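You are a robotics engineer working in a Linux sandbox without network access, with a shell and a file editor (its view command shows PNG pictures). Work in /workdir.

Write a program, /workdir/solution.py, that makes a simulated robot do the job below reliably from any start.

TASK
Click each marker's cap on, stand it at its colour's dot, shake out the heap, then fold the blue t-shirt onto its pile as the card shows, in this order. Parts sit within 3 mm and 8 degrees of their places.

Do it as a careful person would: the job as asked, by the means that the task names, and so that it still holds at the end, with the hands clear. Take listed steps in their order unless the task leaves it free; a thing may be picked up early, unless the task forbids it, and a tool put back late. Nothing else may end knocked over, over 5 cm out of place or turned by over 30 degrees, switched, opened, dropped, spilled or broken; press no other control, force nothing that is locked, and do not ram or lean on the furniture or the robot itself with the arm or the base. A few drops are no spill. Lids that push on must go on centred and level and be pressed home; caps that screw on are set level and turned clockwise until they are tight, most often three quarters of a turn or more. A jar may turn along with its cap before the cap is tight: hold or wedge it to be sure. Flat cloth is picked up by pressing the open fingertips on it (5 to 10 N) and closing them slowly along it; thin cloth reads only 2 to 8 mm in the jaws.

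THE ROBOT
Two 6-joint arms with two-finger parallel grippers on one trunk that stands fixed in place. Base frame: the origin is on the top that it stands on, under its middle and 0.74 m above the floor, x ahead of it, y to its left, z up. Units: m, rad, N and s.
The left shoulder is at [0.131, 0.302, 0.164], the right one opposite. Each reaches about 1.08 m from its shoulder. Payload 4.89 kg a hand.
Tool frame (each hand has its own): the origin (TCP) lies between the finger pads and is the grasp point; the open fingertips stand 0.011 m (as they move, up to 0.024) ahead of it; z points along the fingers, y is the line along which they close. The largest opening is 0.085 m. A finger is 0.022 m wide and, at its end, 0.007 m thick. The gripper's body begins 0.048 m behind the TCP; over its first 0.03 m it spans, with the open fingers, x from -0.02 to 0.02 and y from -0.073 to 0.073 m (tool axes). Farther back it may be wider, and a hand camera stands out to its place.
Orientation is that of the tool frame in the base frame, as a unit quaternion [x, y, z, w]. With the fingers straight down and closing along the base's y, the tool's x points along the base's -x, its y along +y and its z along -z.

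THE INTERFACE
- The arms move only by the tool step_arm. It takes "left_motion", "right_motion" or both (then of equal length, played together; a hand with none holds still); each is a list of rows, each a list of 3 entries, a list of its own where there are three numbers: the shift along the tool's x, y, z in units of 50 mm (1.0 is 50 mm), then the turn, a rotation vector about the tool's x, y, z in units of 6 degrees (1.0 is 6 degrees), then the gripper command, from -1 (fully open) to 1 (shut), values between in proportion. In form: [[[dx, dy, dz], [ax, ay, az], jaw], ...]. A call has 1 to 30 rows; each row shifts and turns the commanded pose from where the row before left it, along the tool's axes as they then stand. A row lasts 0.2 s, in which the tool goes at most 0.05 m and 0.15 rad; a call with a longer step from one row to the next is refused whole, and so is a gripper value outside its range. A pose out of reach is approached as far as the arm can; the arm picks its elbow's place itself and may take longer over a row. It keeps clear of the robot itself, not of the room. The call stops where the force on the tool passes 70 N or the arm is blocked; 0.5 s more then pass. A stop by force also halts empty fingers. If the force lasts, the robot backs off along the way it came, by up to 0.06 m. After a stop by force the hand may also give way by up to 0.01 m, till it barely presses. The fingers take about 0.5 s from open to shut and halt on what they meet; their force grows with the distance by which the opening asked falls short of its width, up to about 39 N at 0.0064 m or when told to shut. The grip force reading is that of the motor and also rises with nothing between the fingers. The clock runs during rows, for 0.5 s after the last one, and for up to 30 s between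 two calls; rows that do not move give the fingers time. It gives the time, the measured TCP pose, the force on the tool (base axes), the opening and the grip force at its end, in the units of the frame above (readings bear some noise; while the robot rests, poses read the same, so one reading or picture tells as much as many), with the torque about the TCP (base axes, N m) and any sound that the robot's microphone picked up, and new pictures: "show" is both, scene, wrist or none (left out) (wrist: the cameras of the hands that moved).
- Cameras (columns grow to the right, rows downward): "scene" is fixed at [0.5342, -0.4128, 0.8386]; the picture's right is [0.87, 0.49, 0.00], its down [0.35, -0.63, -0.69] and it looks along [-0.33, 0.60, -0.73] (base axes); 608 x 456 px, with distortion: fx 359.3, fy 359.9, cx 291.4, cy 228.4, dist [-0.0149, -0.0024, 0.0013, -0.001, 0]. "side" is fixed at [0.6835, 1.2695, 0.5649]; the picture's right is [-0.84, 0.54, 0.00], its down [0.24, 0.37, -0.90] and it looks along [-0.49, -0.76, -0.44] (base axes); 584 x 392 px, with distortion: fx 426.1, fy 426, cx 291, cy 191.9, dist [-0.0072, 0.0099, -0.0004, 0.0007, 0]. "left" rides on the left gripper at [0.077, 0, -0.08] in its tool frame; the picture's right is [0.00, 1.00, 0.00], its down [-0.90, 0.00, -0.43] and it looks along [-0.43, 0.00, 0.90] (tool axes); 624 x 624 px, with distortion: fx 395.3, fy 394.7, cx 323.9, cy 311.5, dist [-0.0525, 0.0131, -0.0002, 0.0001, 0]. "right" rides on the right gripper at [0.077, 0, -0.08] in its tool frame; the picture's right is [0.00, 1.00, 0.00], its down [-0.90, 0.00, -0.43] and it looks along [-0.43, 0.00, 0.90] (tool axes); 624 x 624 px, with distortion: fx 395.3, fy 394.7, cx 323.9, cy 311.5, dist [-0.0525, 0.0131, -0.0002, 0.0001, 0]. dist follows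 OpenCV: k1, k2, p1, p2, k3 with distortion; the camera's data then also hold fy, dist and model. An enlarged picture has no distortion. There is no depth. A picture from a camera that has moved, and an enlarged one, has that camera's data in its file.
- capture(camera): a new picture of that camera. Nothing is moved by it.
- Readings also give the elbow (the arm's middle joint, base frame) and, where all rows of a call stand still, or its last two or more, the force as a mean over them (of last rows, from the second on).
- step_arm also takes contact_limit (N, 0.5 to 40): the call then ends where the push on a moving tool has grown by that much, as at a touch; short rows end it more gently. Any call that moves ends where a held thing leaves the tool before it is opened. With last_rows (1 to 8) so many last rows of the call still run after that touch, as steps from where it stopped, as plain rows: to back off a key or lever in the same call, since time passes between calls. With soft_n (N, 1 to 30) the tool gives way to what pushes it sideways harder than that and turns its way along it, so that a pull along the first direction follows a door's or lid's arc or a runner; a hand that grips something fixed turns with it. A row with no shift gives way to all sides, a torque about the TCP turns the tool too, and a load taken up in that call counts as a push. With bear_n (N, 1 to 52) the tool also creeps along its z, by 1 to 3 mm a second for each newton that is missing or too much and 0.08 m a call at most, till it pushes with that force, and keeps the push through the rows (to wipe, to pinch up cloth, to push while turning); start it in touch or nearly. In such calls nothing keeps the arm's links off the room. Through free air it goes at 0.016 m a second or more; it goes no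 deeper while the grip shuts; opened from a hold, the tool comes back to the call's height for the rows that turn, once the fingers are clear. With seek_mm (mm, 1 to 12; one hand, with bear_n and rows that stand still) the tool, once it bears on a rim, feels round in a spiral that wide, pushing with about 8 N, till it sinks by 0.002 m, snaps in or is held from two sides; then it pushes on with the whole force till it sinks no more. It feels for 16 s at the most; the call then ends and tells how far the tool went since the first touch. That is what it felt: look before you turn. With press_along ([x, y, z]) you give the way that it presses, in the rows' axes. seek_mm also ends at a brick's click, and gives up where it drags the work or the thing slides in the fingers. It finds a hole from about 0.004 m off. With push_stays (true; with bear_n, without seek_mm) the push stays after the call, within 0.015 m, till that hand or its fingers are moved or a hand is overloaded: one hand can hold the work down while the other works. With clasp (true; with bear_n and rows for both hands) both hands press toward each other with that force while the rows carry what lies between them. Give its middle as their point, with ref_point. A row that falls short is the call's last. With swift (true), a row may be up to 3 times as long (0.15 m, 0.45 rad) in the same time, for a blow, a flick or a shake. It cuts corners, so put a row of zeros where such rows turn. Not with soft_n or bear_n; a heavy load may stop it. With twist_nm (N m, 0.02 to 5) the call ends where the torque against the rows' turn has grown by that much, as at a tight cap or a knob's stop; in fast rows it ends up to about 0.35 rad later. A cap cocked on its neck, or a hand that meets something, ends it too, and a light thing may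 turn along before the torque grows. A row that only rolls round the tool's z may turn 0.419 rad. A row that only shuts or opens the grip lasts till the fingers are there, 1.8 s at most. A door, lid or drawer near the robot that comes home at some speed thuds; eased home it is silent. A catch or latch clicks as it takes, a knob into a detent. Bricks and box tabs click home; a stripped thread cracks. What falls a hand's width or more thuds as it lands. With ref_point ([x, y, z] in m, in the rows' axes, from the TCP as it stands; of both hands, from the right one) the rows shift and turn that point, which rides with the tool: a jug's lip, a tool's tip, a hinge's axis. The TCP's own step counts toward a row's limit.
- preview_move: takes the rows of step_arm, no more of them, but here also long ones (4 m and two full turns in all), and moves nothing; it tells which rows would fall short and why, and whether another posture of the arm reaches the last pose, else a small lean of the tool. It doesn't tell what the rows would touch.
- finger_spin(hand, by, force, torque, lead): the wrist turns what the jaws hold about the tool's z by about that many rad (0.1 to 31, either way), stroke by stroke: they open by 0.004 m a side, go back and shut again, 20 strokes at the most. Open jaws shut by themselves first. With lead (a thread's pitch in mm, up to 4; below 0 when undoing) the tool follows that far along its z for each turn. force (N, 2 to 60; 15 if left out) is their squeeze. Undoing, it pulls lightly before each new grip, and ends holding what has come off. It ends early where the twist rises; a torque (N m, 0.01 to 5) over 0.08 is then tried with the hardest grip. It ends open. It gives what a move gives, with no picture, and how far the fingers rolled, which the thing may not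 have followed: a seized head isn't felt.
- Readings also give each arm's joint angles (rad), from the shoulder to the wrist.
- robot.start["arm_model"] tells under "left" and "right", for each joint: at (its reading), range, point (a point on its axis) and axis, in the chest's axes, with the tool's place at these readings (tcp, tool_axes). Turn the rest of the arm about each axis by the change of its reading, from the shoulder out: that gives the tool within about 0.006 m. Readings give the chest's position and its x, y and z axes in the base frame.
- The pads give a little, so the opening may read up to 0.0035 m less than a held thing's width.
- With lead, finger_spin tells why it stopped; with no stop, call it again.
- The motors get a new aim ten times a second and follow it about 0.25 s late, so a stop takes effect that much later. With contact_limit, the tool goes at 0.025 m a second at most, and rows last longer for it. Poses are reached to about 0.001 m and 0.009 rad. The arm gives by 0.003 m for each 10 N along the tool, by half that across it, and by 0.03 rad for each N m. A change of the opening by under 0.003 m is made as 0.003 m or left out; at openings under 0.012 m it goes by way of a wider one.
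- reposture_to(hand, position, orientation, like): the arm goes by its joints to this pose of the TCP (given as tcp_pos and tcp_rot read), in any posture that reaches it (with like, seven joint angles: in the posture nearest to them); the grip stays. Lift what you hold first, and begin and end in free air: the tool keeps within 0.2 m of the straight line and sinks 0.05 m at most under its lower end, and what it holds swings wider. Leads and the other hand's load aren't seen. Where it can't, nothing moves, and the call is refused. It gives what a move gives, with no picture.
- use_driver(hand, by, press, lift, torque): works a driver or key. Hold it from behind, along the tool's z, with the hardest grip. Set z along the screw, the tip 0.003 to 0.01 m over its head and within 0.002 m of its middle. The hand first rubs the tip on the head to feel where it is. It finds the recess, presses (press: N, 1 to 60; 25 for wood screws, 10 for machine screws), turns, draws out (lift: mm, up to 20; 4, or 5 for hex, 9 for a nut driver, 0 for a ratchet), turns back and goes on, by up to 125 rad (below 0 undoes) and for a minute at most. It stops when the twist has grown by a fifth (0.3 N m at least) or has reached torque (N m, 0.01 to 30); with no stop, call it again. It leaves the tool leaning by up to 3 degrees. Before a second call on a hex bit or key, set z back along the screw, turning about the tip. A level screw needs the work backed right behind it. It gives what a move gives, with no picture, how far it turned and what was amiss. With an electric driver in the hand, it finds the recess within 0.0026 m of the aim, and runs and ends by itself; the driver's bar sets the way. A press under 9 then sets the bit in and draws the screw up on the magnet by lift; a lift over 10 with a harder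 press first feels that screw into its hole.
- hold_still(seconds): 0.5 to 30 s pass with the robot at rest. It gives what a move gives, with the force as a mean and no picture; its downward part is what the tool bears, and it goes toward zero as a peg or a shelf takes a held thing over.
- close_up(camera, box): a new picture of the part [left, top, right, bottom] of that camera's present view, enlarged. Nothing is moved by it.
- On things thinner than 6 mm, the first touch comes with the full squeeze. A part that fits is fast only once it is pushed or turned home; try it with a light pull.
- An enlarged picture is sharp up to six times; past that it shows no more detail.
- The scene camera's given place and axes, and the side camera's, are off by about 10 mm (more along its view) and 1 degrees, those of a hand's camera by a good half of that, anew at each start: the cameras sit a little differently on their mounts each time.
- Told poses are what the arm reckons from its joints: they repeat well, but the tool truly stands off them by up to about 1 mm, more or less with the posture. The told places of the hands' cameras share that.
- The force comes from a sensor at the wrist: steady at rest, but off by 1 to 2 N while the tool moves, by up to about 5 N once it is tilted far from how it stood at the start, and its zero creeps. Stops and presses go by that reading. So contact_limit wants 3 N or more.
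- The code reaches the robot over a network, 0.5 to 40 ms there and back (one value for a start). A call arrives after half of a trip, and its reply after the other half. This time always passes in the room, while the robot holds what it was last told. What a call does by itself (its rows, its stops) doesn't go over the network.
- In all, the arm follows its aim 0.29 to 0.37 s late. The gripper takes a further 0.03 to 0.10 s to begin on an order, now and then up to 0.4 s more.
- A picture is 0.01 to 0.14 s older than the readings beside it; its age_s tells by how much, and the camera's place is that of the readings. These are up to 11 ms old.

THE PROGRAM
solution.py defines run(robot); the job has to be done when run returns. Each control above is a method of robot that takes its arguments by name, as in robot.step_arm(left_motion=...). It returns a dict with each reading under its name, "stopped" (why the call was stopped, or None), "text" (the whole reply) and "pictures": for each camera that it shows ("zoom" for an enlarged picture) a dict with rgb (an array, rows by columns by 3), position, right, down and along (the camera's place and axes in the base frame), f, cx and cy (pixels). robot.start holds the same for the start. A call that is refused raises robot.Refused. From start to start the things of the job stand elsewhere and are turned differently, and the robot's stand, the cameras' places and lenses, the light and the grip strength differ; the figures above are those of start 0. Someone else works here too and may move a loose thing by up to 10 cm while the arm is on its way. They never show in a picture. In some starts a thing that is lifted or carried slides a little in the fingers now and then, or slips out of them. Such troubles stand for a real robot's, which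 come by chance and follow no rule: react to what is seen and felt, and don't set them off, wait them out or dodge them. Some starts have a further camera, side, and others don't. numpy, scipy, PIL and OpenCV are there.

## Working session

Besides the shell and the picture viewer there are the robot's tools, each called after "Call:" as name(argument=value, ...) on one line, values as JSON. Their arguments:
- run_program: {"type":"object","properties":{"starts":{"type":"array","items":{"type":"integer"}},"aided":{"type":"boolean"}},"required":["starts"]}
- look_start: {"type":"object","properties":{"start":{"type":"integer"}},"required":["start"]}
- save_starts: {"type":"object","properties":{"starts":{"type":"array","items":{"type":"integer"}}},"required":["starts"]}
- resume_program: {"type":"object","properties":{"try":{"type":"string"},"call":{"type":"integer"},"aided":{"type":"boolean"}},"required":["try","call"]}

Start 0 reads:
time: 0.0
left_tcp_pos: [0.4287, 0.4863, 0.3456]
left_tcp_rot: [0.001, 1.0, 0.001, 0.0]
left_contact_force: [0.0, 0.0, 0.0]
left_wrist_torque: [0.0, 0.0, 0.0]
left_gripper_width: 0.0851
left_grip_force: 0.0
left_joint angles: [-0.543, -0.34, 0.0, 1.852, 1.513, 1.573, -0.543]
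left_elbow: [-0.0582, 0.341, 0.565]
right_tcp_pos: [0.474, 0.0214, 0.3142]
right_tcp_rot: [0.0, 1.0, 0.0, 0.0]
right_contact_force: [0.0, 0.0, 0.0]
right_wrist_torque: [0.0, 0.0, 0.0]
right_gripper_width: 0.0851
right_grip_force: 0.1
right_joint angles: [0.595, 0.236, 0.0, 1.389, 1.625, 1.571, 0.595]
right_elbow: [0.138, -0.359, 0.577]
chest position: [0.0001, -0.0001, 0.1638]
chest axes: [[1.0, -0.0002, 0.0], [0.0002, 1.0, 0.0], [0.0, 0.0, 1.0]]
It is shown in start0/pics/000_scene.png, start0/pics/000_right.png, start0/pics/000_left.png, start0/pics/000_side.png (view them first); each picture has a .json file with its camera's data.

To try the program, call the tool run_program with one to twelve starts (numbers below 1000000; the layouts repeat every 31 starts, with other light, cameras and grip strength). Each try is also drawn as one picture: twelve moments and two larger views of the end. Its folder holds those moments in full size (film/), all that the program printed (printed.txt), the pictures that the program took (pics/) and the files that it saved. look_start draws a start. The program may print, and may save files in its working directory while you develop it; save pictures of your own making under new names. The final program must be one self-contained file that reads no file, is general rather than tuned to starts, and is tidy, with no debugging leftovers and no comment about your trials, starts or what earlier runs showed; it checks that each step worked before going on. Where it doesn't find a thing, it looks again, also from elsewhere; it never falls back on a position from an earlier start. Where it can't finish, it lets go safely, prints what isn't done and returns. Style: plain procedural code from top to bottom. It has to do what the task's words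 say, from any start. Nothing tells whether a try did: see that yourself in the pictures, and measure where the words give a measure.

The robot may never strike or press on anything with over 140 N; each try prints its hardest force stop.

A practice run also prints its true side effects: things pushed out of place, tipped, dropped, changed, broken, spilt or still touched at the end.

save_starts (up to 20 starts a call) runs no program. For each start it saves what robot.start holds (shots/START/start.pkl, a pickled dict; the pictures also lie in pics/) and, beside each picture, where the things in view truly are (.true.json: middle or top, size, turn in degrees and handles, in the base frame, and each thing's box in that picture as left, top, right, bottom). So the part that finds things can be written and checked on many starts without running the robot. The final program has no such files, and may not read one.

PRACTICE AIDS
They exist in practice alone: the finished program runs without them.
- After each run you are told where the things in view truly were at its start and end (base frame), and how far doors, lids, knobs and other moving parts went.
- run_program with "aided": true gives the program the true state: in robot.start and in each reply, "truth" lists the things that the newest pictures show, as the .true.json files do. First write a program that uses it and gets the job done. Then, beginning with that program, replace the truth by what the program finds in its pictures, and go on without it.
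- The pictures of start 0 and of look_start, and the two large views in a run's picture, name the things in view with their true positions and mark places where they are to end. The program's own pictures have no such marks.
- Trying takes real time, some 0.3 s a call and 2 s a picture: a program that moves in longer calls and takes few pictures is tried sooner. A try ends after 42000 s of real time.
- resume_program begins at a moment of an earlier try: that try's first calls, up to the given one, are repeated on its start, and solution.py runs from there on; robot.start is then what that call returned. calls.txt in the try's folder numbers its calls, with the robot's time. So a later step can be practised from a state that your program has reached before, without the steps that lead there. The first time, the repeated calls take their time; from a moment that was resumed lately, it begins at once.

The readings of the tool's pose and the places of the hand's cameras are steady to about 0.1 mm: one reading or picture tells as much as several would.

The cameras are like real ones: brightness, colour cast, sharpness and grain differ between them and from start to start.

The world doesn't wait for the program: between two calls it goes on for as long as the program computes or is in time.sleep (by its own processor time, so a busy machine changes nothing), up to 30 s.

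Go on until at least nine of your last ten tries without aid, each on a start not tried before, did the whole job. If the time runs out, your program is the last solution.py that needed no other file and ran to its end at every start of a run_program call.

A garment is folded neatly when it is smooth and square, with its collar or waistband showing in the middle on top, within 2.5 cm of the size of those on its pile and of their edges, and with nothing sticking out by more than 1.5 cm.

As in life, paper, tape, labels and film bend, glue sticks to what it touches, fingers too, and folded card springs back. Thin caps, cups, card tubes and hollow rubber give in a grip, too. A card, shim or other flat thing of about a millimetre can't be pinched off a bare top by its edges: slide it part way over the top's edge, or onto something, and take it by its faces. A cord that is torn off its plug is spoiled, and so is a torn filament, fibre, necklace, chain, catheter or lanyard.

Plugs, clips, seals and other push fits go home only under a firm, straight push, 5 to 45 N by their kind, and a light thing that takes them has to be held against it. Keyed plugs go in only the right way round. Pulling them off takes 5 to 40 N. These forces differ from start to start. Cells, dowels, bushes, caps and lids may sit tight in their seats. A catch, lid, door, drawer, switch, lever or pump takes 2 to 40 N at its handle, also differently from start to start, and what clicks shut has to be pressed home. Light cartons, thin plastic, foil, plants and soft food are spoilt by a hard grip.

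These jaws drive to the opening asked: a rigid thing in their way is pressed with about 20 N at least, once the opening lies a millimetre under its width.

```bash
cd /workdir; ls -laR . | head -60; cat start0/pics/*.json; nproc; free -g; python3 -c "import cv2, scipy, numpy; print(cv2.__version__, scipy.__version__, numpy.__version__)"; pip list 2>/dev/null
```

```text
.:
total 16
drwxr-xr-x  4 agent agent 4096 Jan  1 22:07 .
drwxr-xr-x 22 root  root  4096 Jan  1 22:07 ..
drwxr-xr-x  2 agent agent 4096 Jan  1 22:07 pics
drwxr-xr-x  3 agent agent 4096 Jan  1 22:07 start0

./pics:
total 8
drwxr-xr-x 2 agent agent 4096 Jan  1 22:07 .
drwxr-xr-x 4 agent agent 4096 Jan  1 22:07 ..

./start0:
total 12
drwxr-xr-x 3 agent agent 4096 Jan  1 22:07 .
drwxr-xr-x 4 agent agent 4096 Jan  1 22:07 ..
drwxr-xr-x 2 agent agent 4096 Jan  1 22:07 pics

./start0/pics:
total 1652
drwxr-xr-x 2 agent agent   4096 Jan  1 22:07 .
drwxr-xr-x 3 agent agent   4096 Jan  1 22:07 ..
-rw-r--r-- 1 agent agent    273 Jan  1  1970 000_left.json
-rw-r--r-- 1 agent agent 455391 Jan  1  1970 000_left.png
-rw-r--r-- 1 agent agent    275 Jan  1  1970 000_right.json
-rw-r--r-- 1 agent agent 487130 Jan  1  1970 000_right.png
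-rw-r--r-- 1 agent agent    275 Jan  1  1970 000_scene.json
-rw-r--r-- 1 agent agent 390812 Jan  1  1970 000_scene.png
-rw-r--r-- 1 agent agent    275 Jan  1  1970 000_side.json
-rw-r--r-- 1 agent agent 327013 Jan  1  1970 000_side.png
{"position": [0.3503, 0.4852, 0.4271], "right": [-0.0005, 1.0, 0.0015], "down": [0.9029, -0.0002, 0.4299], "along": [0.43, 0.0016, -0.9029], "f": 395.3, "cx": 323.9, "cy": 311.5, "fy": 394.7, "dist": [-0.0525, 0.0131, -0.0002, 0.0001, 0], "model": "radial", "age_s": 0.041}{"position": [0.398, 0.0203, 0.3954], "right": [-0.0011, 1.0, -0.0008], "down": [0.9028, 0.0013, 0.4302], "along": [0.4302, -0.0003, -0.9028], "f": 395.3, "cx": 323.9, "cy": 311.5, "fy": 394.7, "dist": [-0.0525, 0.0131, -0.0002, 0.0001, 0], "model": "radial", "age_s": 0.043}{"position": [0.5342, -0.4128, 0.8386], "right": [0.8739, 0.486, 0.0], "down": [0.3531, -0.6349, -0.6872], "along": [-0.334, 0.6005, -0.7265], "f": 359.3, "cx": 291.4, "cy": 228.4, "fy": 359.9, "dist": [-0.0149, -0.0024, 0.0013, -0.001, 0], "model": "radial", "age_s": 0.044}{"position": [0.6835, 1.2695, 0.5649], "right": [-0.8408, 0.5413, 0.0], "down": [0.2356, 0.366, -0.9003], "along": [-0.4873, -0.757, -0.4353], "f": 426.1, "cx": 291.0, "cy": 191.9, "fy": 426.0, "dist": [-0.0072, 0.0099, -0.0004, 0.0007, 0], "model": "radial", "age_s": 0.022}2
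               total        used        free      shared  buff/cache   available
Mem:               3           0           3           0           0           3
Swap:              0           0           0
4.12.0 1.16.1 2.3.5
```

View /workdir/start0/pics/000_scene.png

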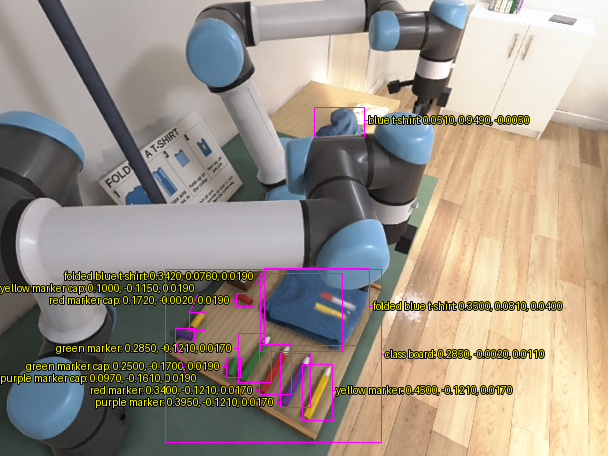

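View /workdir/start0/pics/000_right.png

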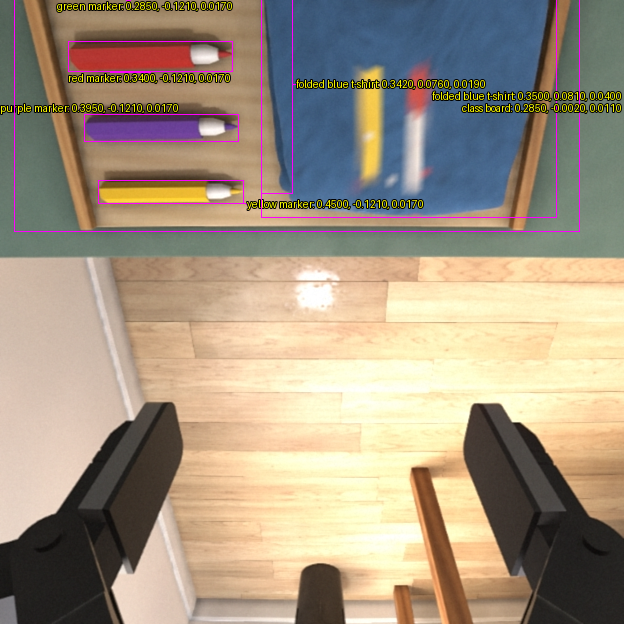

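View /workdir/start0/pics/000_left.png

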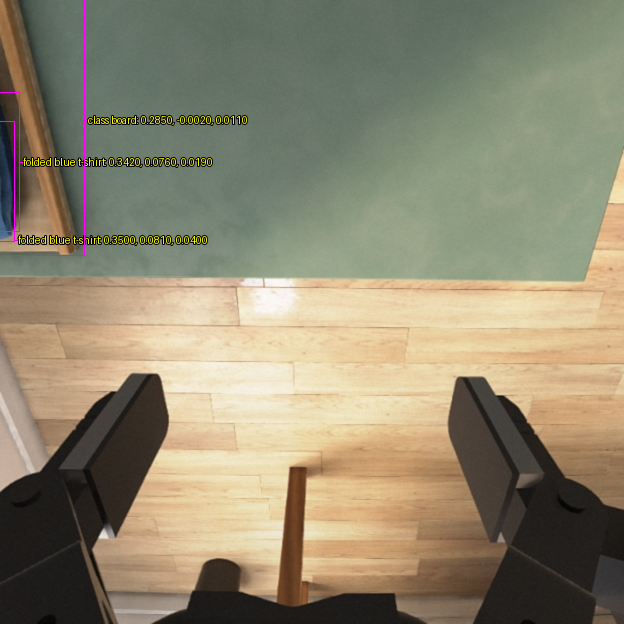

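View /workdir/start0/pics/000_side.png

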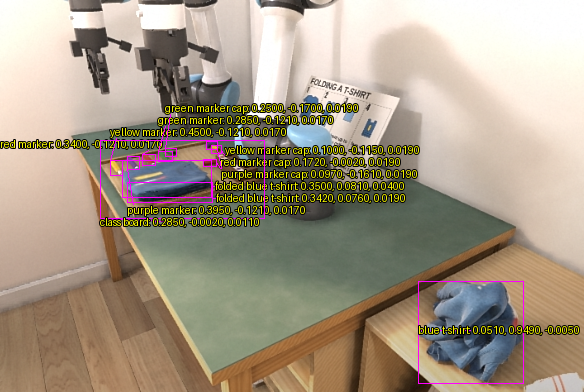

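Call:
save_starts(starts=[0,1,2,3,4,5,6,7,8,9,10,11,12,13,14,15,16,17,18,19])

```text
shots/0: start.pkl, pics/000_scene.true.json, pics/000_right.true.json, pics/000_left.true.json, pics/000_side.true.json
shots/1: start.pkl, pics/000_scene.true.json, pics/000_right.true.json, pics/000_left.true.json, pics/000_side.true.json
shots/2: start.pkl, pics/000_scene.true.json, pics/000_right.true.json, pics/000_left.true.json, pics/000_side.true.json
shots/3: start.pkl, pics/000_scene.true.json, pics/000_right.true.json, pics/000_left.true.json, pics/000_side.true.json
shots/4: start.pkl, pics/000_scene.true.json, pics/000_right.true.json, pics/000_left.true.json, pics/000_side.true.json
shots/5: start.pkl, pics/000_scene.true.json, pics/000_right.true.json, pics/000_left.true.json, pics/000_side.true.json
shots/6: start.pkl, pics/000_scene.true.json, pics/000_right.true.json, pics/000_left.true.json, pics/000_side.true.json
shots/7: start.pkl, pics/000_scene.true.json, pics/000_right.true.json, pics/000_left.true.json, pics/000_side.true.json
shots/8: start.pkl, pics/000_scene.true.json, pics/000_right.true.json, pics/000_left.true.json, pics/000_side.true.json
shots/9: start.pkl, pics/000_scene.true.json, pics/000_right.true.json, pics/000_left.true.json, pics/000_side.true.json
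shots/10: start.pkl, pics/000_scene.true.json, pics/000_right.true.json, pics/000_left.true.json, pics/000_side.true.json
shots/11: start.pkl, pics/000_scene.true.json, pics/000_right.true.json, pics/000_left.true.json, pics/000_side.true.json
shots/12: start.pkl, pics/000_scene.true.json, pics/000_right.true.json, pics/000_left.true.json, pics/000_side.true.json
shots/13: start.pkl, pics/000_scene.true.json, pics/000_right.true.json, pics/000_left.true.json, pics/000_side.true.json
shots/14: start.pkl, pics/000_scene.true.json, pics/000_right.true.json, pics/000_left.true.json, pics/000_side.true.json
shots/15: start.pkl, pics/000_scene.true.json, pics/000_right.true.json, pics/000_left.true.json, pics/000_side.true.json
shots/16: start.pkl, pics/000_scene.true.json, pics/000_right.true.json, pics/000_left.true.json, pics/000_side.true.json
shots/17: start.pkl, pics/000_scene.true.json, pics/000_right.true.json, pics/000_left.true.json, pics/000_side.true.json
shots/18: start.pkl, pics/000_scene.true.json, pics/000_right.true.json, pics/000_left.true.json, pics/000_side.true.json
shots/19: start.pkl, pics/000_scene.true.json, pics/000_right.true.json, pics/000_left.true.json, pics/000_side.true.json
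```

Call:
look_start(start=1)

```text
time: 0.0
left_tcp_pos: [0.4358, 0.6068, 0.3553]
left_tcp_rot: [0.0, 1.0, 0.0, 0.0]
left_contact_force: [0.0, 0.0, 0.0]
left_wrist_torque: [0.0, 0.0, 0.0]
left_gripper_width: 0.0853
left_grip_force: 0.0
left_joint angles: [-0.787, -0.223, 0.0, 1.745, 1.522, 1.571, -0.787]
left_elbow: [-0.0011, 0.3491, 0.5792]
right_tcp_pos: [0.4674, 0.0847, 0.3569]
right_tcp_rot: [0.0, 1.0, 0.0, 0.0]
right_contact_force: [0.0, 0.0, 0.0]
right_wrist_torque: [0.0, 0.0, 0.0]
right_gripper_width: 0.0853
right_grip_force: 0.0
right_joint angles: [0.684, 0.346, 0.0, 1.134, 1.482, 1.571, 0.684]
right_elbow: [0.167, -0.324, 0.564]
chest position: [0.0, -0.0, 0.1641]
chest axes: [[1.0, -0.0002, 0.0], [0.0002, 1.0, 0.0], [0.0, 0.0, 1.0]]
pictures: runs/002_start1/pics/000_scene.png, runs/002_start1/pics/000_right.png, runs/002_start1/pics/000_left.png, runs/002_start1/pics/000_side.png
```

```bash
cd /workdir; cat shots/0/pics/000_scene.true.json; echo; cat shots/0/pics/000_side.true.json; echo; python3 -c "
import pickle
d=pickle.load(open('shots/0/start.pkl','rb'))
for k,v in d.items():
    if k=='pictures':
        for c,p in v.items(): print(c,{a:(b if a!='rgb' else b.shape) for a,b in p.items()})
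    else: print(k,v)
"
```

```text
{"time_s": 0.0, "things": [{"name": "red marker", "centre": [0.34, -0.121, 0.017], "size": [0.016, 0.019, 0.132], "yaw": 105.0, "tilt": 90, "foot_top_z": [0.009, 0.025], "box": [259, 344, 291, 394]}, {"name": "yellow marker", "centre": [0.45, -0.121, 0.017], "size": [0.016, 0.019, 0.132], "yaw": 105.0, "tilt": 90, "foot_top_z": [0.009, 0.025], "box": [302, 364, 332, 420]}, {"name": "green marker", "centre": [0.285, -0.121, 0.017], "size": [0.016, 0.019, 0.132], "yaw": 105.0, "tilt": 90, "foot_top_z": [0.009, 0.025], "box": [238, 333, 271, 382]}, {"name": "purple marker", "centre": [0.395, -0.121, 0.017], "size": [0.016, 0.019, 0.132], "yaw": 105.0, "tilt": 90, "foot_top_z": [0.009, 0.025], "box": [280, 353, 310, 407]}, {"name": "red marker cap", "centre": [0.172, -0.002, 0.019], "size": [0.019, 0.019, 0.042], "yaw": 171.0, "tilt": 90, "foot_top_z": [0.009, 0.028], "box": [236, 293, 253, 306]}, {"name": "yellow marker cap", "centre": [0.1, -0.115, 0.019], "size": [0.019, 0.019, 0.042], "yaw": -92.0, "tilt": 90, "foot_top_z": [0.009, 0.028], "box": [189, 312, 205, 330]}, {"name": "green marker cap", "centre": [0.25, -0.17, 0.019], "size": [0.019, 0.019, 0.042], "yaw": -82.0, "tilt": 90, "foot_top_z": [0.009, 0.028], "box": [226, 357, 240, 377]}, {"name": "purple marker cap", "centre": [0.097, -0.161, 0.019], "size": [0.019, 0.019, 0.042], "yaw": 22.0, "tilt": 90, "foot_top_z": [0.009, 0.028], "box": [175, 328, 194, 341]}, {"name": "blue t-shirt", "centre": [0.051, 0.949, -0.005], "corners": [[0.144, 0.902, -0.034], [0.132, 1.038, -0.033], [-0.025, 1.003, -0.03], [-0.037, 0.855, -0.036]], "top_z": 0.088, "own_corners": [[0.031, 0.87, -0.038], [0.028, 0.948, -0.039], [0.151, 0.946, -0.039], [-0.032, 0.903, -0.037]], "lies_open": 0.17, "neck":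 [0.12, 1.029, -0.038], "box": [314, 107, 364, 137]}, {"name": "folded blue t-shirt", "centre": [0.35, 0.081, 0.04], "size": [0.215, 0.244, 0.021], "yaw": 91.0, "tilt": 0, "foot_top_z": [0.03, 0.05], "box": [264, 268, 369, 345]}, {"name": "folded blue t-shirt", "centre": [0.342, 0.076, 0.019], "size": [0.215, 0.244, 0.021], "yaw": 89.0, "tilt": 0, "foot_top_z": [0.007, 0.031], "box": [260, 273, 342, 351]}, {"name": "class board", "centre": [0.285, -0.002, 0.011], "size": [0.43, 0.4, 0.021], "yaw": 90.0, "tilt": 0, "foot_top_z": [0.0, 0.021], "box": [165, 269, 381, 442]}]}
{"time_s": 0.0, "things": [{"name": "red marker", "centre": [0.34, -0.121, 0.017], "size": [0.016, 0.019, 0.132], "yaw": 105.0, "tilt": 90, "foot_top_z": [0.009, 0.025], "box": [142, 154, 155, 165]}, {"name": "yellow marker", "centre": [0.45, -0.121, 0.017], "size": [0.016, 0.019, 0.132], "yaw": 105.0, "tilt": 90, "foot_top_z": [0.009, 0.025], "box": [110, 160, 122, 175]}, {"name": "green marker", "centre": [0.285, -0.121, 0.017], "size": [0.016, 0.019, 0.132], "yaw": 105.0, "tilt": 90, "foot_top_z": [0.009, 0.025], "box": [158, 151, 172, 161]}, {"name": "purple marker", "centre": [0.395, -0.121, 0.017], "size": [0.016, 0.019, 0.132], "yaw": 105.0, "tilt": 90, "foot_top_z": [0.009, 0.025], "box": [127, 156, 139, 169]}, {"name": "red marker cap", "centre": [0.172, -0.002, 0.019], "size": [0.019, 0.019, 0.042], "yaw": 171.0, "tilt": 90, "foot_top_z": [0.009, 0.028], "box": [203, 159, 216, 166]}, {"name": "yellow marker cap", "centre": [0.1, -0.115, 0.019], "size": [0.019, 0.019, 0.042], "yaw": -92.0, "tilt": 90, "foot_top_z": [0.009, 0.028], "box": [211, 145, 221, 153]}, {"name": "green marker cap", "centre": [0.25, -0.17, 0.019], "size": [0.019, 0.019, 0.042], "yaw": -82.0, "tilt": 90, "foot_top_z": [0.009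, 0.028], "box": [165, 148, 176, 156]}, {"name": "purple marker cap", "centre": [0.097, -0.161, 0.019], "size": [0.019, 0.019, 0.042], "yaw": 22.0, "tilt": 90, "foot_top_z": [0.009, 0.028], "box": [206, 141, 217, 149]}, {"name": "blue t-shirt", "centre": [0.051, 0.949, -0.005], "corners": [[0.144, 0.902, -0.034], [0.132, 1.038, -0.033], [-0.025, 1.003, -0.03], [-0.037, 0.855, -0.036]], "top_z": 0.088, "own_corners": [[0.031, 0.87, -0.038], [0.028, 0.948, -0.039], [0.151, 0.946, -0.039], [-0.032, 0.903, -0.037]], "lies_open": 0.17, "neck": [0.12, 1.029, -0.038], "box": [418, 281, 523, 383]}, {"name": "folded blue t-shirt", "centre": [0.35, 0.081, 0.04], "size": [0.215, 0.244, 0.021], "yaw": 91.0, "tilt": 0, "foot_top_z": [0.03, 0.05], "box": [122, 160, 211, 197]}, {"name": "folded blue t-shirt", "centre": [0.342, 0.076, 0.019], "size": [0.215, 0.244, 0.021], "yaw": 89.0, "tilt": 0, "foot_top_z": [0.007, 0.031], "box": [127, 182, 212, 202]}, {"name": "class board", "centre": [0.285, -0.002, 0.011], "size": [0.43, 0.4, 0.021], "yaw": 90.0, "tilt": 0, "foot_top_z": [0.0, 0.021], "box": [100, 140, 264, 218]}]}
stopped None
text time: 0.0
left_tcp_pos: [0.4287, 0.4863, 0.3456]
left_tcp_rot: [0.001, 1.0, 0.001, 0.0]
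left_contact_force: [0.0, 0.0, 0.0]
left_wrist_torque: [0.0, 0.0, 0.0]
left_gripper_width: 0.0851
left_grip_force: 0.0
left_joint angles: [-0.543, -0.34, 0.0, 1.852, 1.513, 1.573, -0.543]
left_elbow: [-0.0582, 0.341, 0.565]
right_tcp_pos: [0.474, 0.0214, 0.3142]
right_tcp_rot: [0.0, 1.0, 0.0, 0.0]
right_contact_force: [0.0, 0.0, 0.0]
right_wrist_torque: [0.0, 0.0, 0.0]
right_gripper_width: 0.0851
right_grip_force: 0.1
right_joint angles: [0.595, 0.236, 0.0, 1.389, 1.625, 1.571, 0.595]
right_elbow: [0.138, -0.359, 0.577]
chest position: [0.0001, -0.0001, 0.1638]
chest axes: [[1.0, -0.0002, 0.0], [0.0002, 1.0, 0.0], [0.0, 0.0, 1.0]]
time 0.0
left_tcp_pos [0.4287, 0.4863, 0.3456]
left_tcp_rot [0.001, 1.0, 0.001, 0.0]
left_contact_force [0.0, 0.0, 0.0]
left_wrist_torque [0.0, 0.0, 0.0]
left_gripper_width 0.0851
left_grip_force 0.0
left_joint angles [-0.543, -0.34, 0.0, 1.852, 1.513, 1.573, -0.543]
left_elbow [-0.0582, 0.341, 0.565]
right_tcp_pos [0.474, 0.0214, 0.3142]
right_tcp_rot [0.0, 1.0, 0.0, 0.0]
right_contact_force [0.0, 0.0, 0.0]
right_wrist_torque [0.0, 0.0, 0.0]
right_gripper_width 0.0851
right_grip_force 0.1
right_joint angles [0.595, 0.236, 0.0, 1.389, 1.625, 1.571, 0.595]
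right_elbow [0.138, -0.359, 0.577]
chest position [0.0001, -0.0001, 0.1638]
chest axes [[1.0, -0.0002, 0.0], [0.0002, 1.0, 0.0], [0.0, 0.0, 1.0]]
scene {'position': array([ 0.5342, -0.4128,  0.8386]), 'right': array([0.8739, 0.486 , 0.    ]), 'down': array([ 0.3531, -0.6349, -0.6872]), 'along': array([-0.334 ,  0.6005, -0.7265]), 'f': 359.3, 'cx': 291.4, 'cy': 228.4, 'fy': 359.9, 'dist': array([-0.0149, -0.0024,  0.0013, -0.001 ,  0.    ]), 'model': 'radial', 'age_s': 0.044, 'rgb': (456, 608, 3)}
right {'position': array([0.398 , 0.0203, 0.3954]), 'right': array([-1.1e-03,  1.0e+00, -8.0e-04]), 'down': array([0.9028, 0.0013, 0.4302]), 'along': array([ 4.302e-01, -3.000e-04, -9.028e-01]), 'f': 395.3, 'cx': 323.9, 'cy': 311.5, 'fy': 394.7, 'dist': array([-0.0525,  0.0131, -0.0002,  0.0001,  0.    ]), 'model': 'radial', 'age_s': 0.043, 'rgb': (624, 624, 3)}
left {'position': array([0.3503, 0.4852, 0.4271]), 'right': array([-5.0e-04,  1.0e+00,  1.5e-03]), 'down': array([ 9.029e-01, -2.000e-04,  4.299e-01]), 'along': array([ 0.43  ,  0.0016, -0.9029]), 'f': 395.3, 'cx': 323.9, 'cy': 311.5, 'fy': 394.7, 'dist': array([-0.0525,  0.0131, -0.0002,  0.0001,  0.    ]), 'model': 'radial', 'age_s': 0.041, 'rgb': (624, 624, 3)}
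side {'position': array([0.6835, 1.2695, 0.5649]), 'right': array([-0.8408,  0.5413,  0.    ]), 'down': array([ 0.2356,  0.366 , -0.9003]), 'along': array([-0.4873, -0.757 , -0.4353]), 'f': 426.1, 'cx': 291.0, 'cy': 191.9, 'fy': 426.0, 'dist': array([-0.0072,  0.0099, -0.0004,  0.0007,  0.    ]), 'model': 'radial', 'age_s': 0.022, 'rgb': (392, 584, 3)}
arm_model {'left': {'at': [-0.5428, -0.33964, 0.0, 1.85214, 1.51285, 1.57272, -0.54367], 'range': [[-2.96706, 2.96706], [-1.65806, 1.95477], [0.0, 0.0], [0.03491, 2.86234], [-1.15192, 4.76475], [-2.96706, 2.96706], [-3.05433, 3.05433]], 'point': [[0.06, 0.42, 0.0], [0.1313, 0.3018, 0.0], [0.1313, 0.3018, 0.0], [-0.0576, 0.3409, 0.4008], [0.2775, 0.543, 0.4236], [0.3431, 0.4343, 0.4236], [0.4286, 0.4861, 0.3236]], 'axis': [[0.0, 0.0, -1.0], [-0.5166, 0.8562, 0.0], [0.0, 0.0, 0.0], [-0.5166, 0.8562, 0.0], [0.5166, -0.8562, 0.0], [0.8562, 0.5166, 0.0004], [0.0007, -0.0019, 1.0]], 'slides': [False, False, False, False, False, False, False], 'tcp': [0.4285, 0.4864, 0.1816], 'tool_axes': [[-1.0, 0.0008, 0.0007], [0.0008, 1.0, 0.0019], [-0.0007, 0.0019, -1.0]]}, 'right': {'at': [0.59428, 0.2351, 0.0, 1.38963, 1.62403, 1.57115, 0.59463], 'range': [[-2.96706, 2.96706], [-1.65806, 1.95477], [0.0, 0.0], [0.03491, 2.86234], [-1.15192, 4.76475], [-2.96706, 2.96706], [-3.05433, 3.05433]], 'point': [[0.06, -0.42, 0.0], [-0.0173, -0.3057, 0.0], [-0.0173, -0.3057, 0.0], [0.1381, -0.3588, 0.4133], [0.4624, -0.1396, 0.3923], [0.3913, -0.0344, 0.3923], [0.4741, 0.0215, 0.2922]], 'axis': [[0.0, 0.0, 1.0], [-0.5599, 0.8285, 0.0], [0.0, 0.0, 0.0], [-0.5599, 0.8285, 0.0], [0.5599, -0.8285, 0.0], [-0.8285, -0.5599, 0.0006], [-0.0002, -0.0006, -1.0]], 'slides': [False, False, False, False, False, False, False], 'tcp': [0.4741, 0.0215, 0.1502], 'tool_axes':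 [[-1.0, 0.0003, 0.0002], [0.0003, 1.0, -0.0006], [-0.0002, -0.0006, -1.0]]}}
```

```bash
cd /workdir; mkdir -p tmp; cat > tools.py <<'EOF'
import cv2, numpy as np, sys
def sheet(files, out, cols=3, w=600):
    ims=[]
    for f in files:
        im=cv2.imread(f) if isinstance(f,str) else f
        if im is None: im=np.zeros((100,100,3),np.uint8)
        s=w/im.shape[1]
        im=cv2.resize(im,None,fx=s,fy=s,interpolation=cv2.INTER_AREA if s<1 else cv2.INTER_CUBIC)
        if isinstance(f,str): cv2.putText(im,f[-34:],(3,14),0,0.45,(0,255,255),1)
        ims.append(im)
    h=max(i.shape[0] for i in ims)
    rows=(len(ims)+cols-1)//cols
    S=np.zeros((rows*h,cols*w,3),np.uint8)
    for k,im in enumerate(ims):
        r,c=divmod(k,cols); S[r*h:r*h+im.shape[0],c*w:c*w+im.shape[1]]=im[:,:w]
    cv2.imwrite(out,S)
if __name__=='__main__':
    sheet(sys.argv[4:],sys.argv[1],int(sys.argv[2]),int(sys.argv[3]))
EOF
python3 tools.py tmp/a.png 3 608 shots/{0,1,2,3,4,5,6,7,8}/pics/000_scene.png;  python3 tools.py tmp/b.png 3 584 shots/{0,1,2,3,4,5,6,7,8}/pics/000_side.png; ls shots/0/pics
```

```text
000_left.json
000_left.png
000_left.true.json
000_right.json
000_right.png
000_right.true.json
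000_scene.json
000_scene.png
000_scene.true.json
000_side.json
000_side.png
000_side.true.json
```

View /workdir/tmp/a.png

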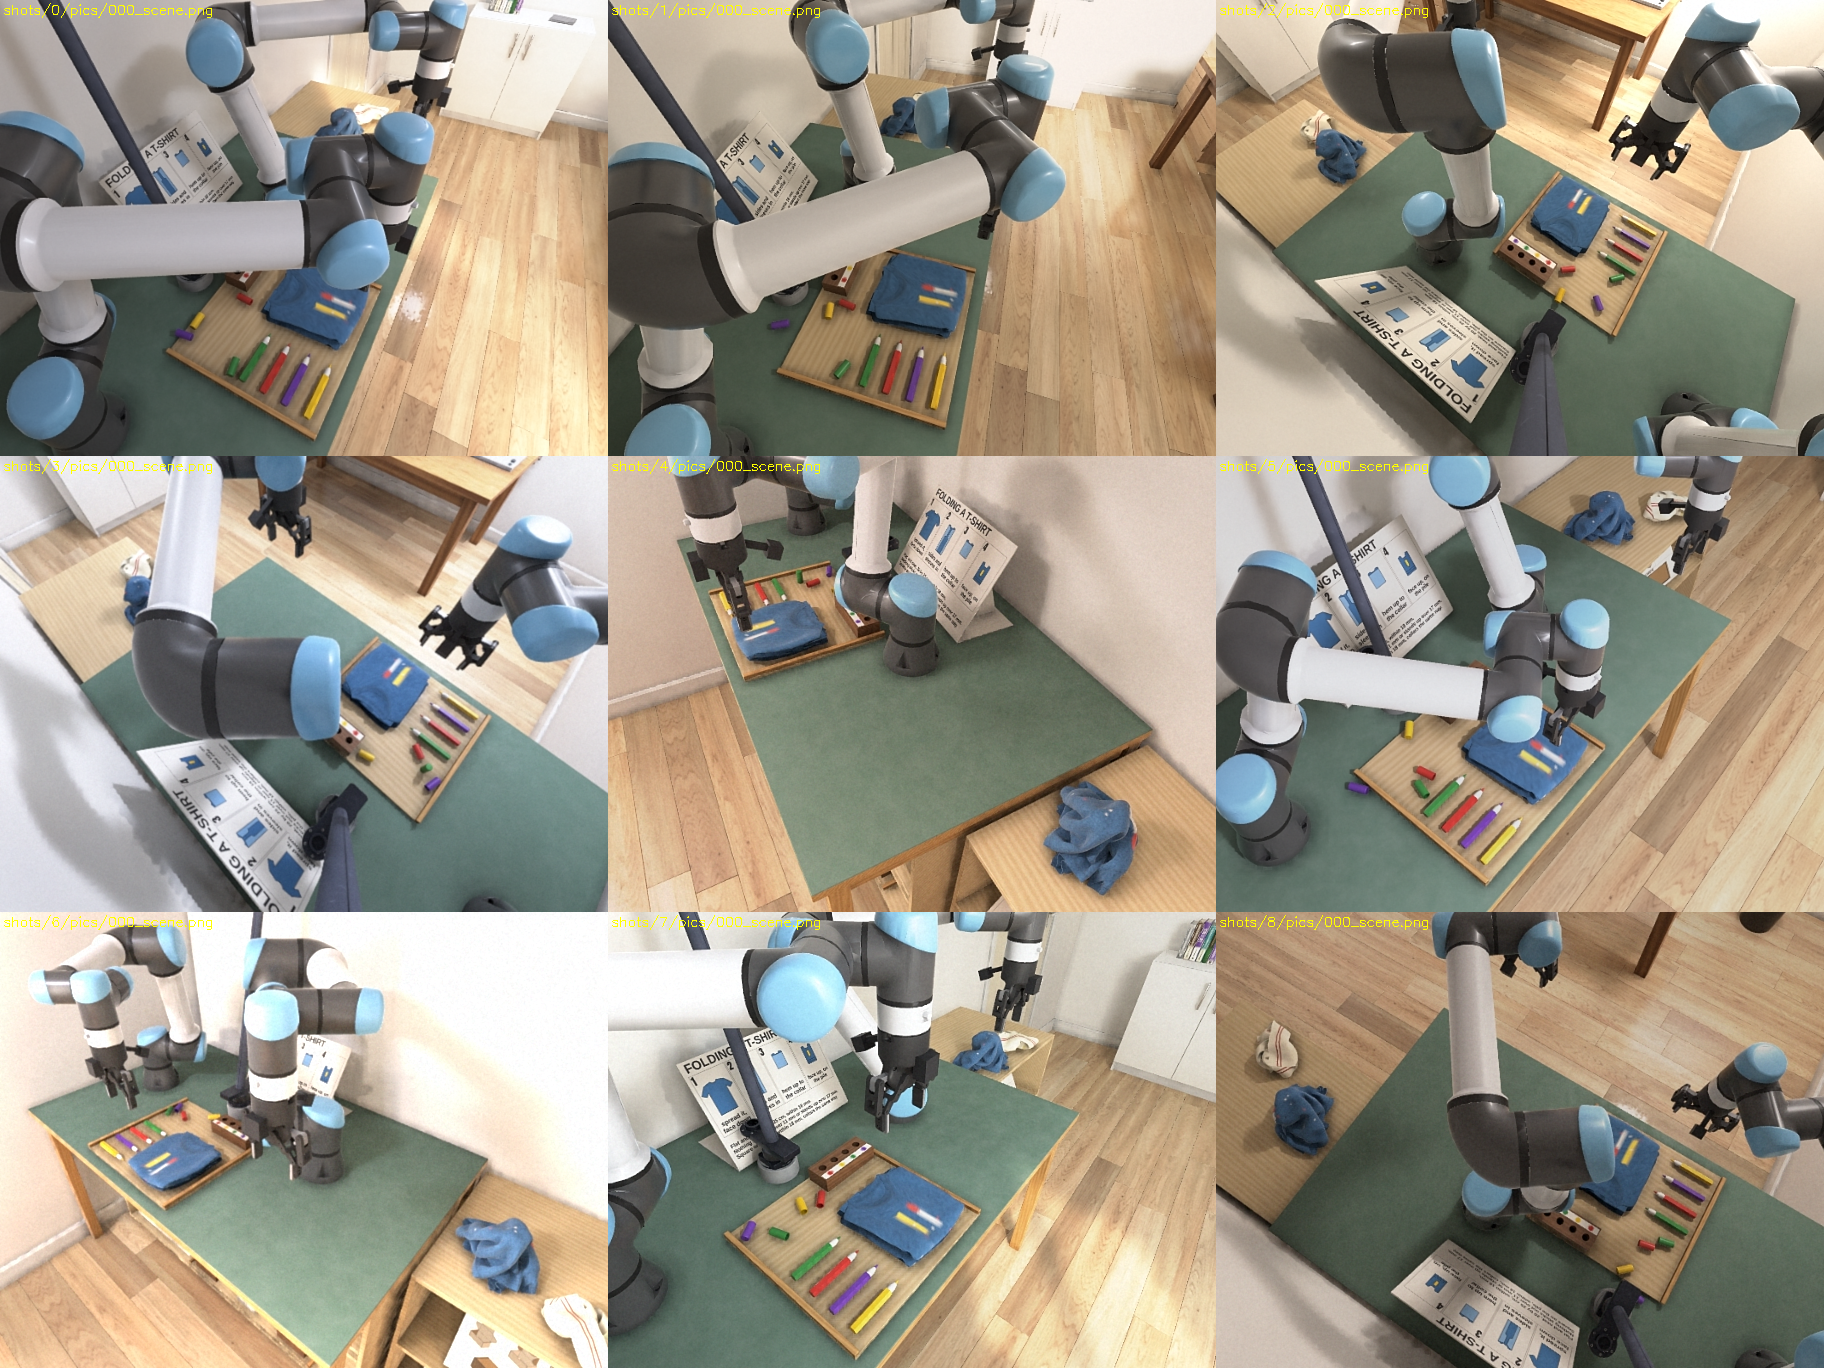

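View /workdir/tmp/b.png

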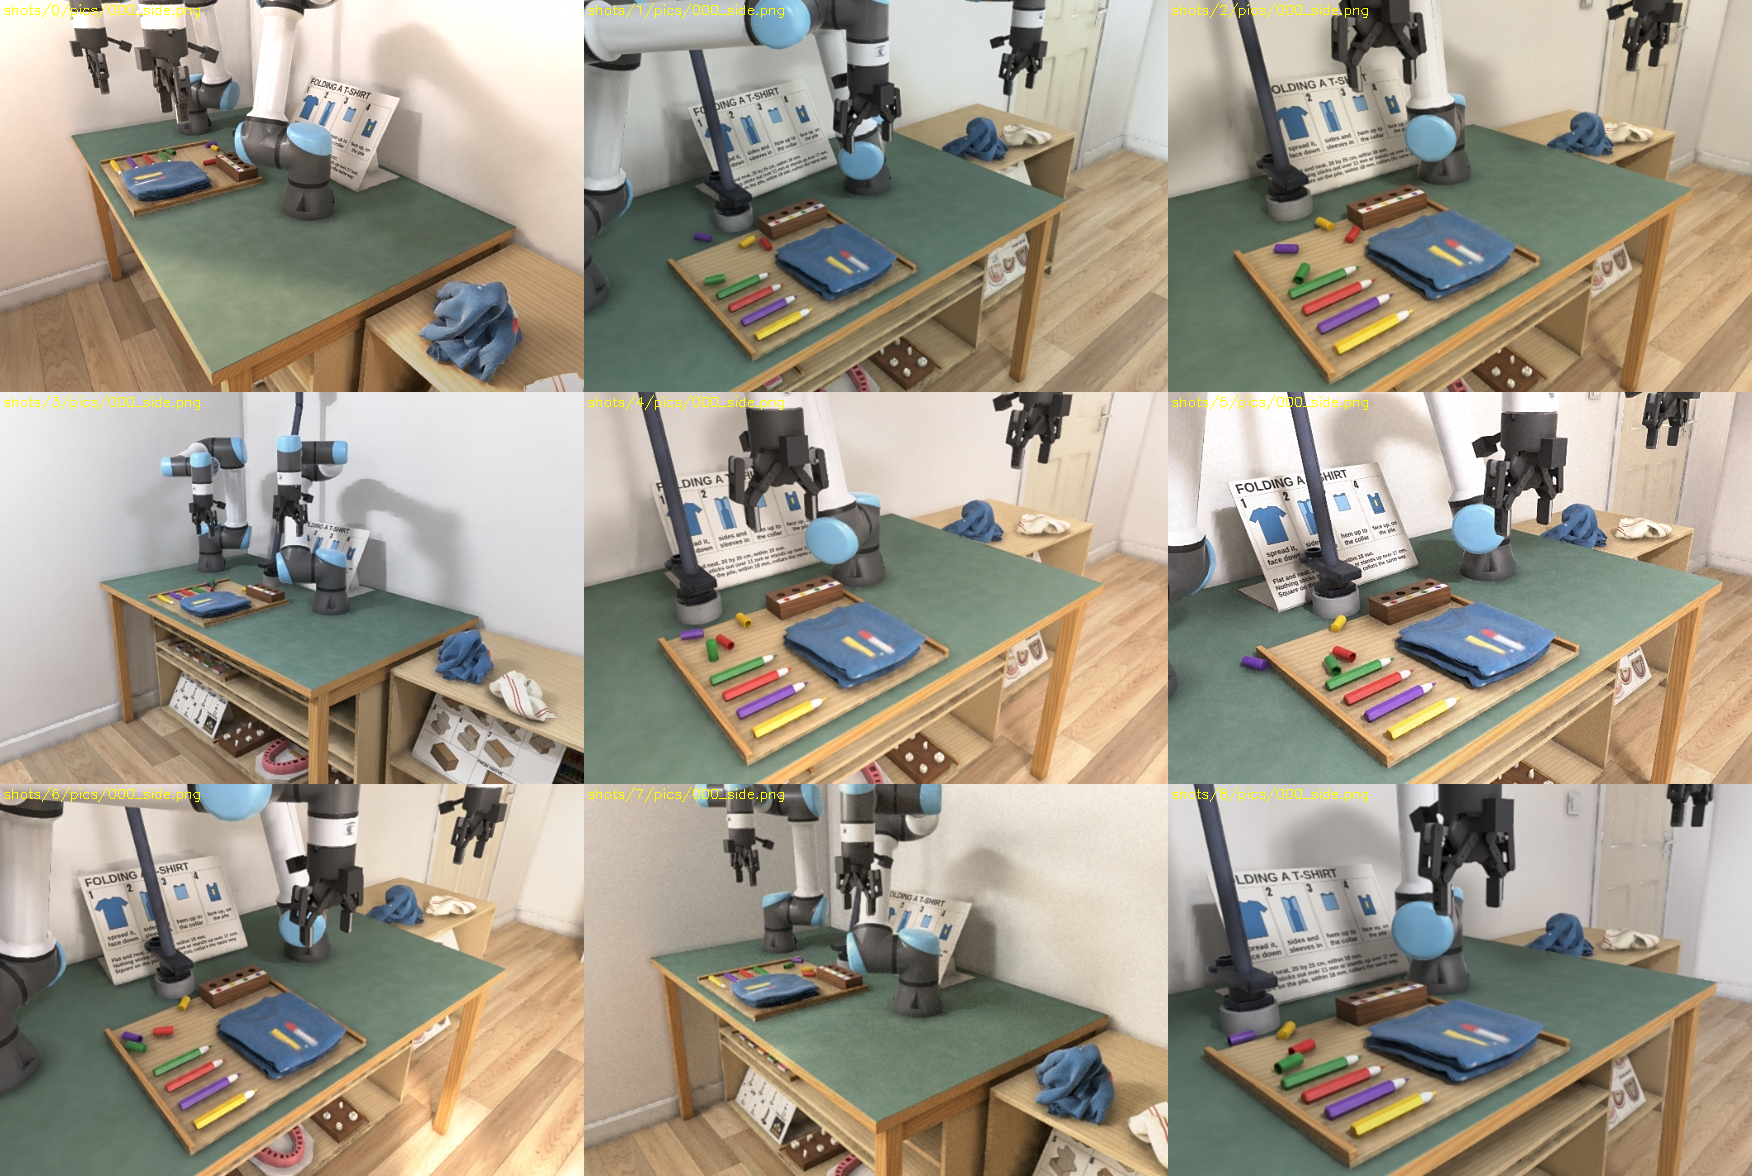

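Call:
save_starts(starts=[20,21,22,23,24,25,26,27,28,29,30])

```text
shots/20: start.pkl, pics/000_scene.true.json, pics/000_right.true.json, pics/000_left.true.json, pics/000_side.true.json
shots/21: start.pkl, pics/000_scene.true.json, pics/000_right.true.json, pics/000_left.true.json, pics/000_side.true.json
shots/22: start.pkl, pics/000_scene.true.json, pics/000_right.true.json, pics/000_left.true.json, pics/000_side.true.json
shots/23: start.pkl, pics/000_scene.true.json, pics/000_right.true.json, pics/000_left.true.json, pics/000_side.true.json
shots/24: start.pkl, pics/000_scene.true.json, pics/000_right.true.json, pics/000_left.true.json, pics/000_side.true.json
shots/25: start.pkl, pics/000_scene.true.json, pics/000_right.true.json, pics/000_left.true.json, pics/000_side.true.json
shots/26: start.pkl, pics/000_scene.true.json, pics/000_right.true.json, pics/000_left.true.json, pics/000_side.true.json
shots/27: start.pkl, pics/000_scene.true.json, pics/000_right.true.json, pics/000_left.true.json, pics/000_side.true.json
shots/28: start.pkl, pics/000_scene.true.json, pics/000_right.true.json, pics/000_left.true.json, pics/000_side.true.json
shots/29: start.pkl, pics/000_scene.true.json, pics/000_right.true.json, pics/000_left.true.json, pics/000_side.true.json
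shots/30: start.pkl, pics/000_scene.true.json, pics/000_right.true.json, pics/000_left.true.json, pics/000_side.true.json
```

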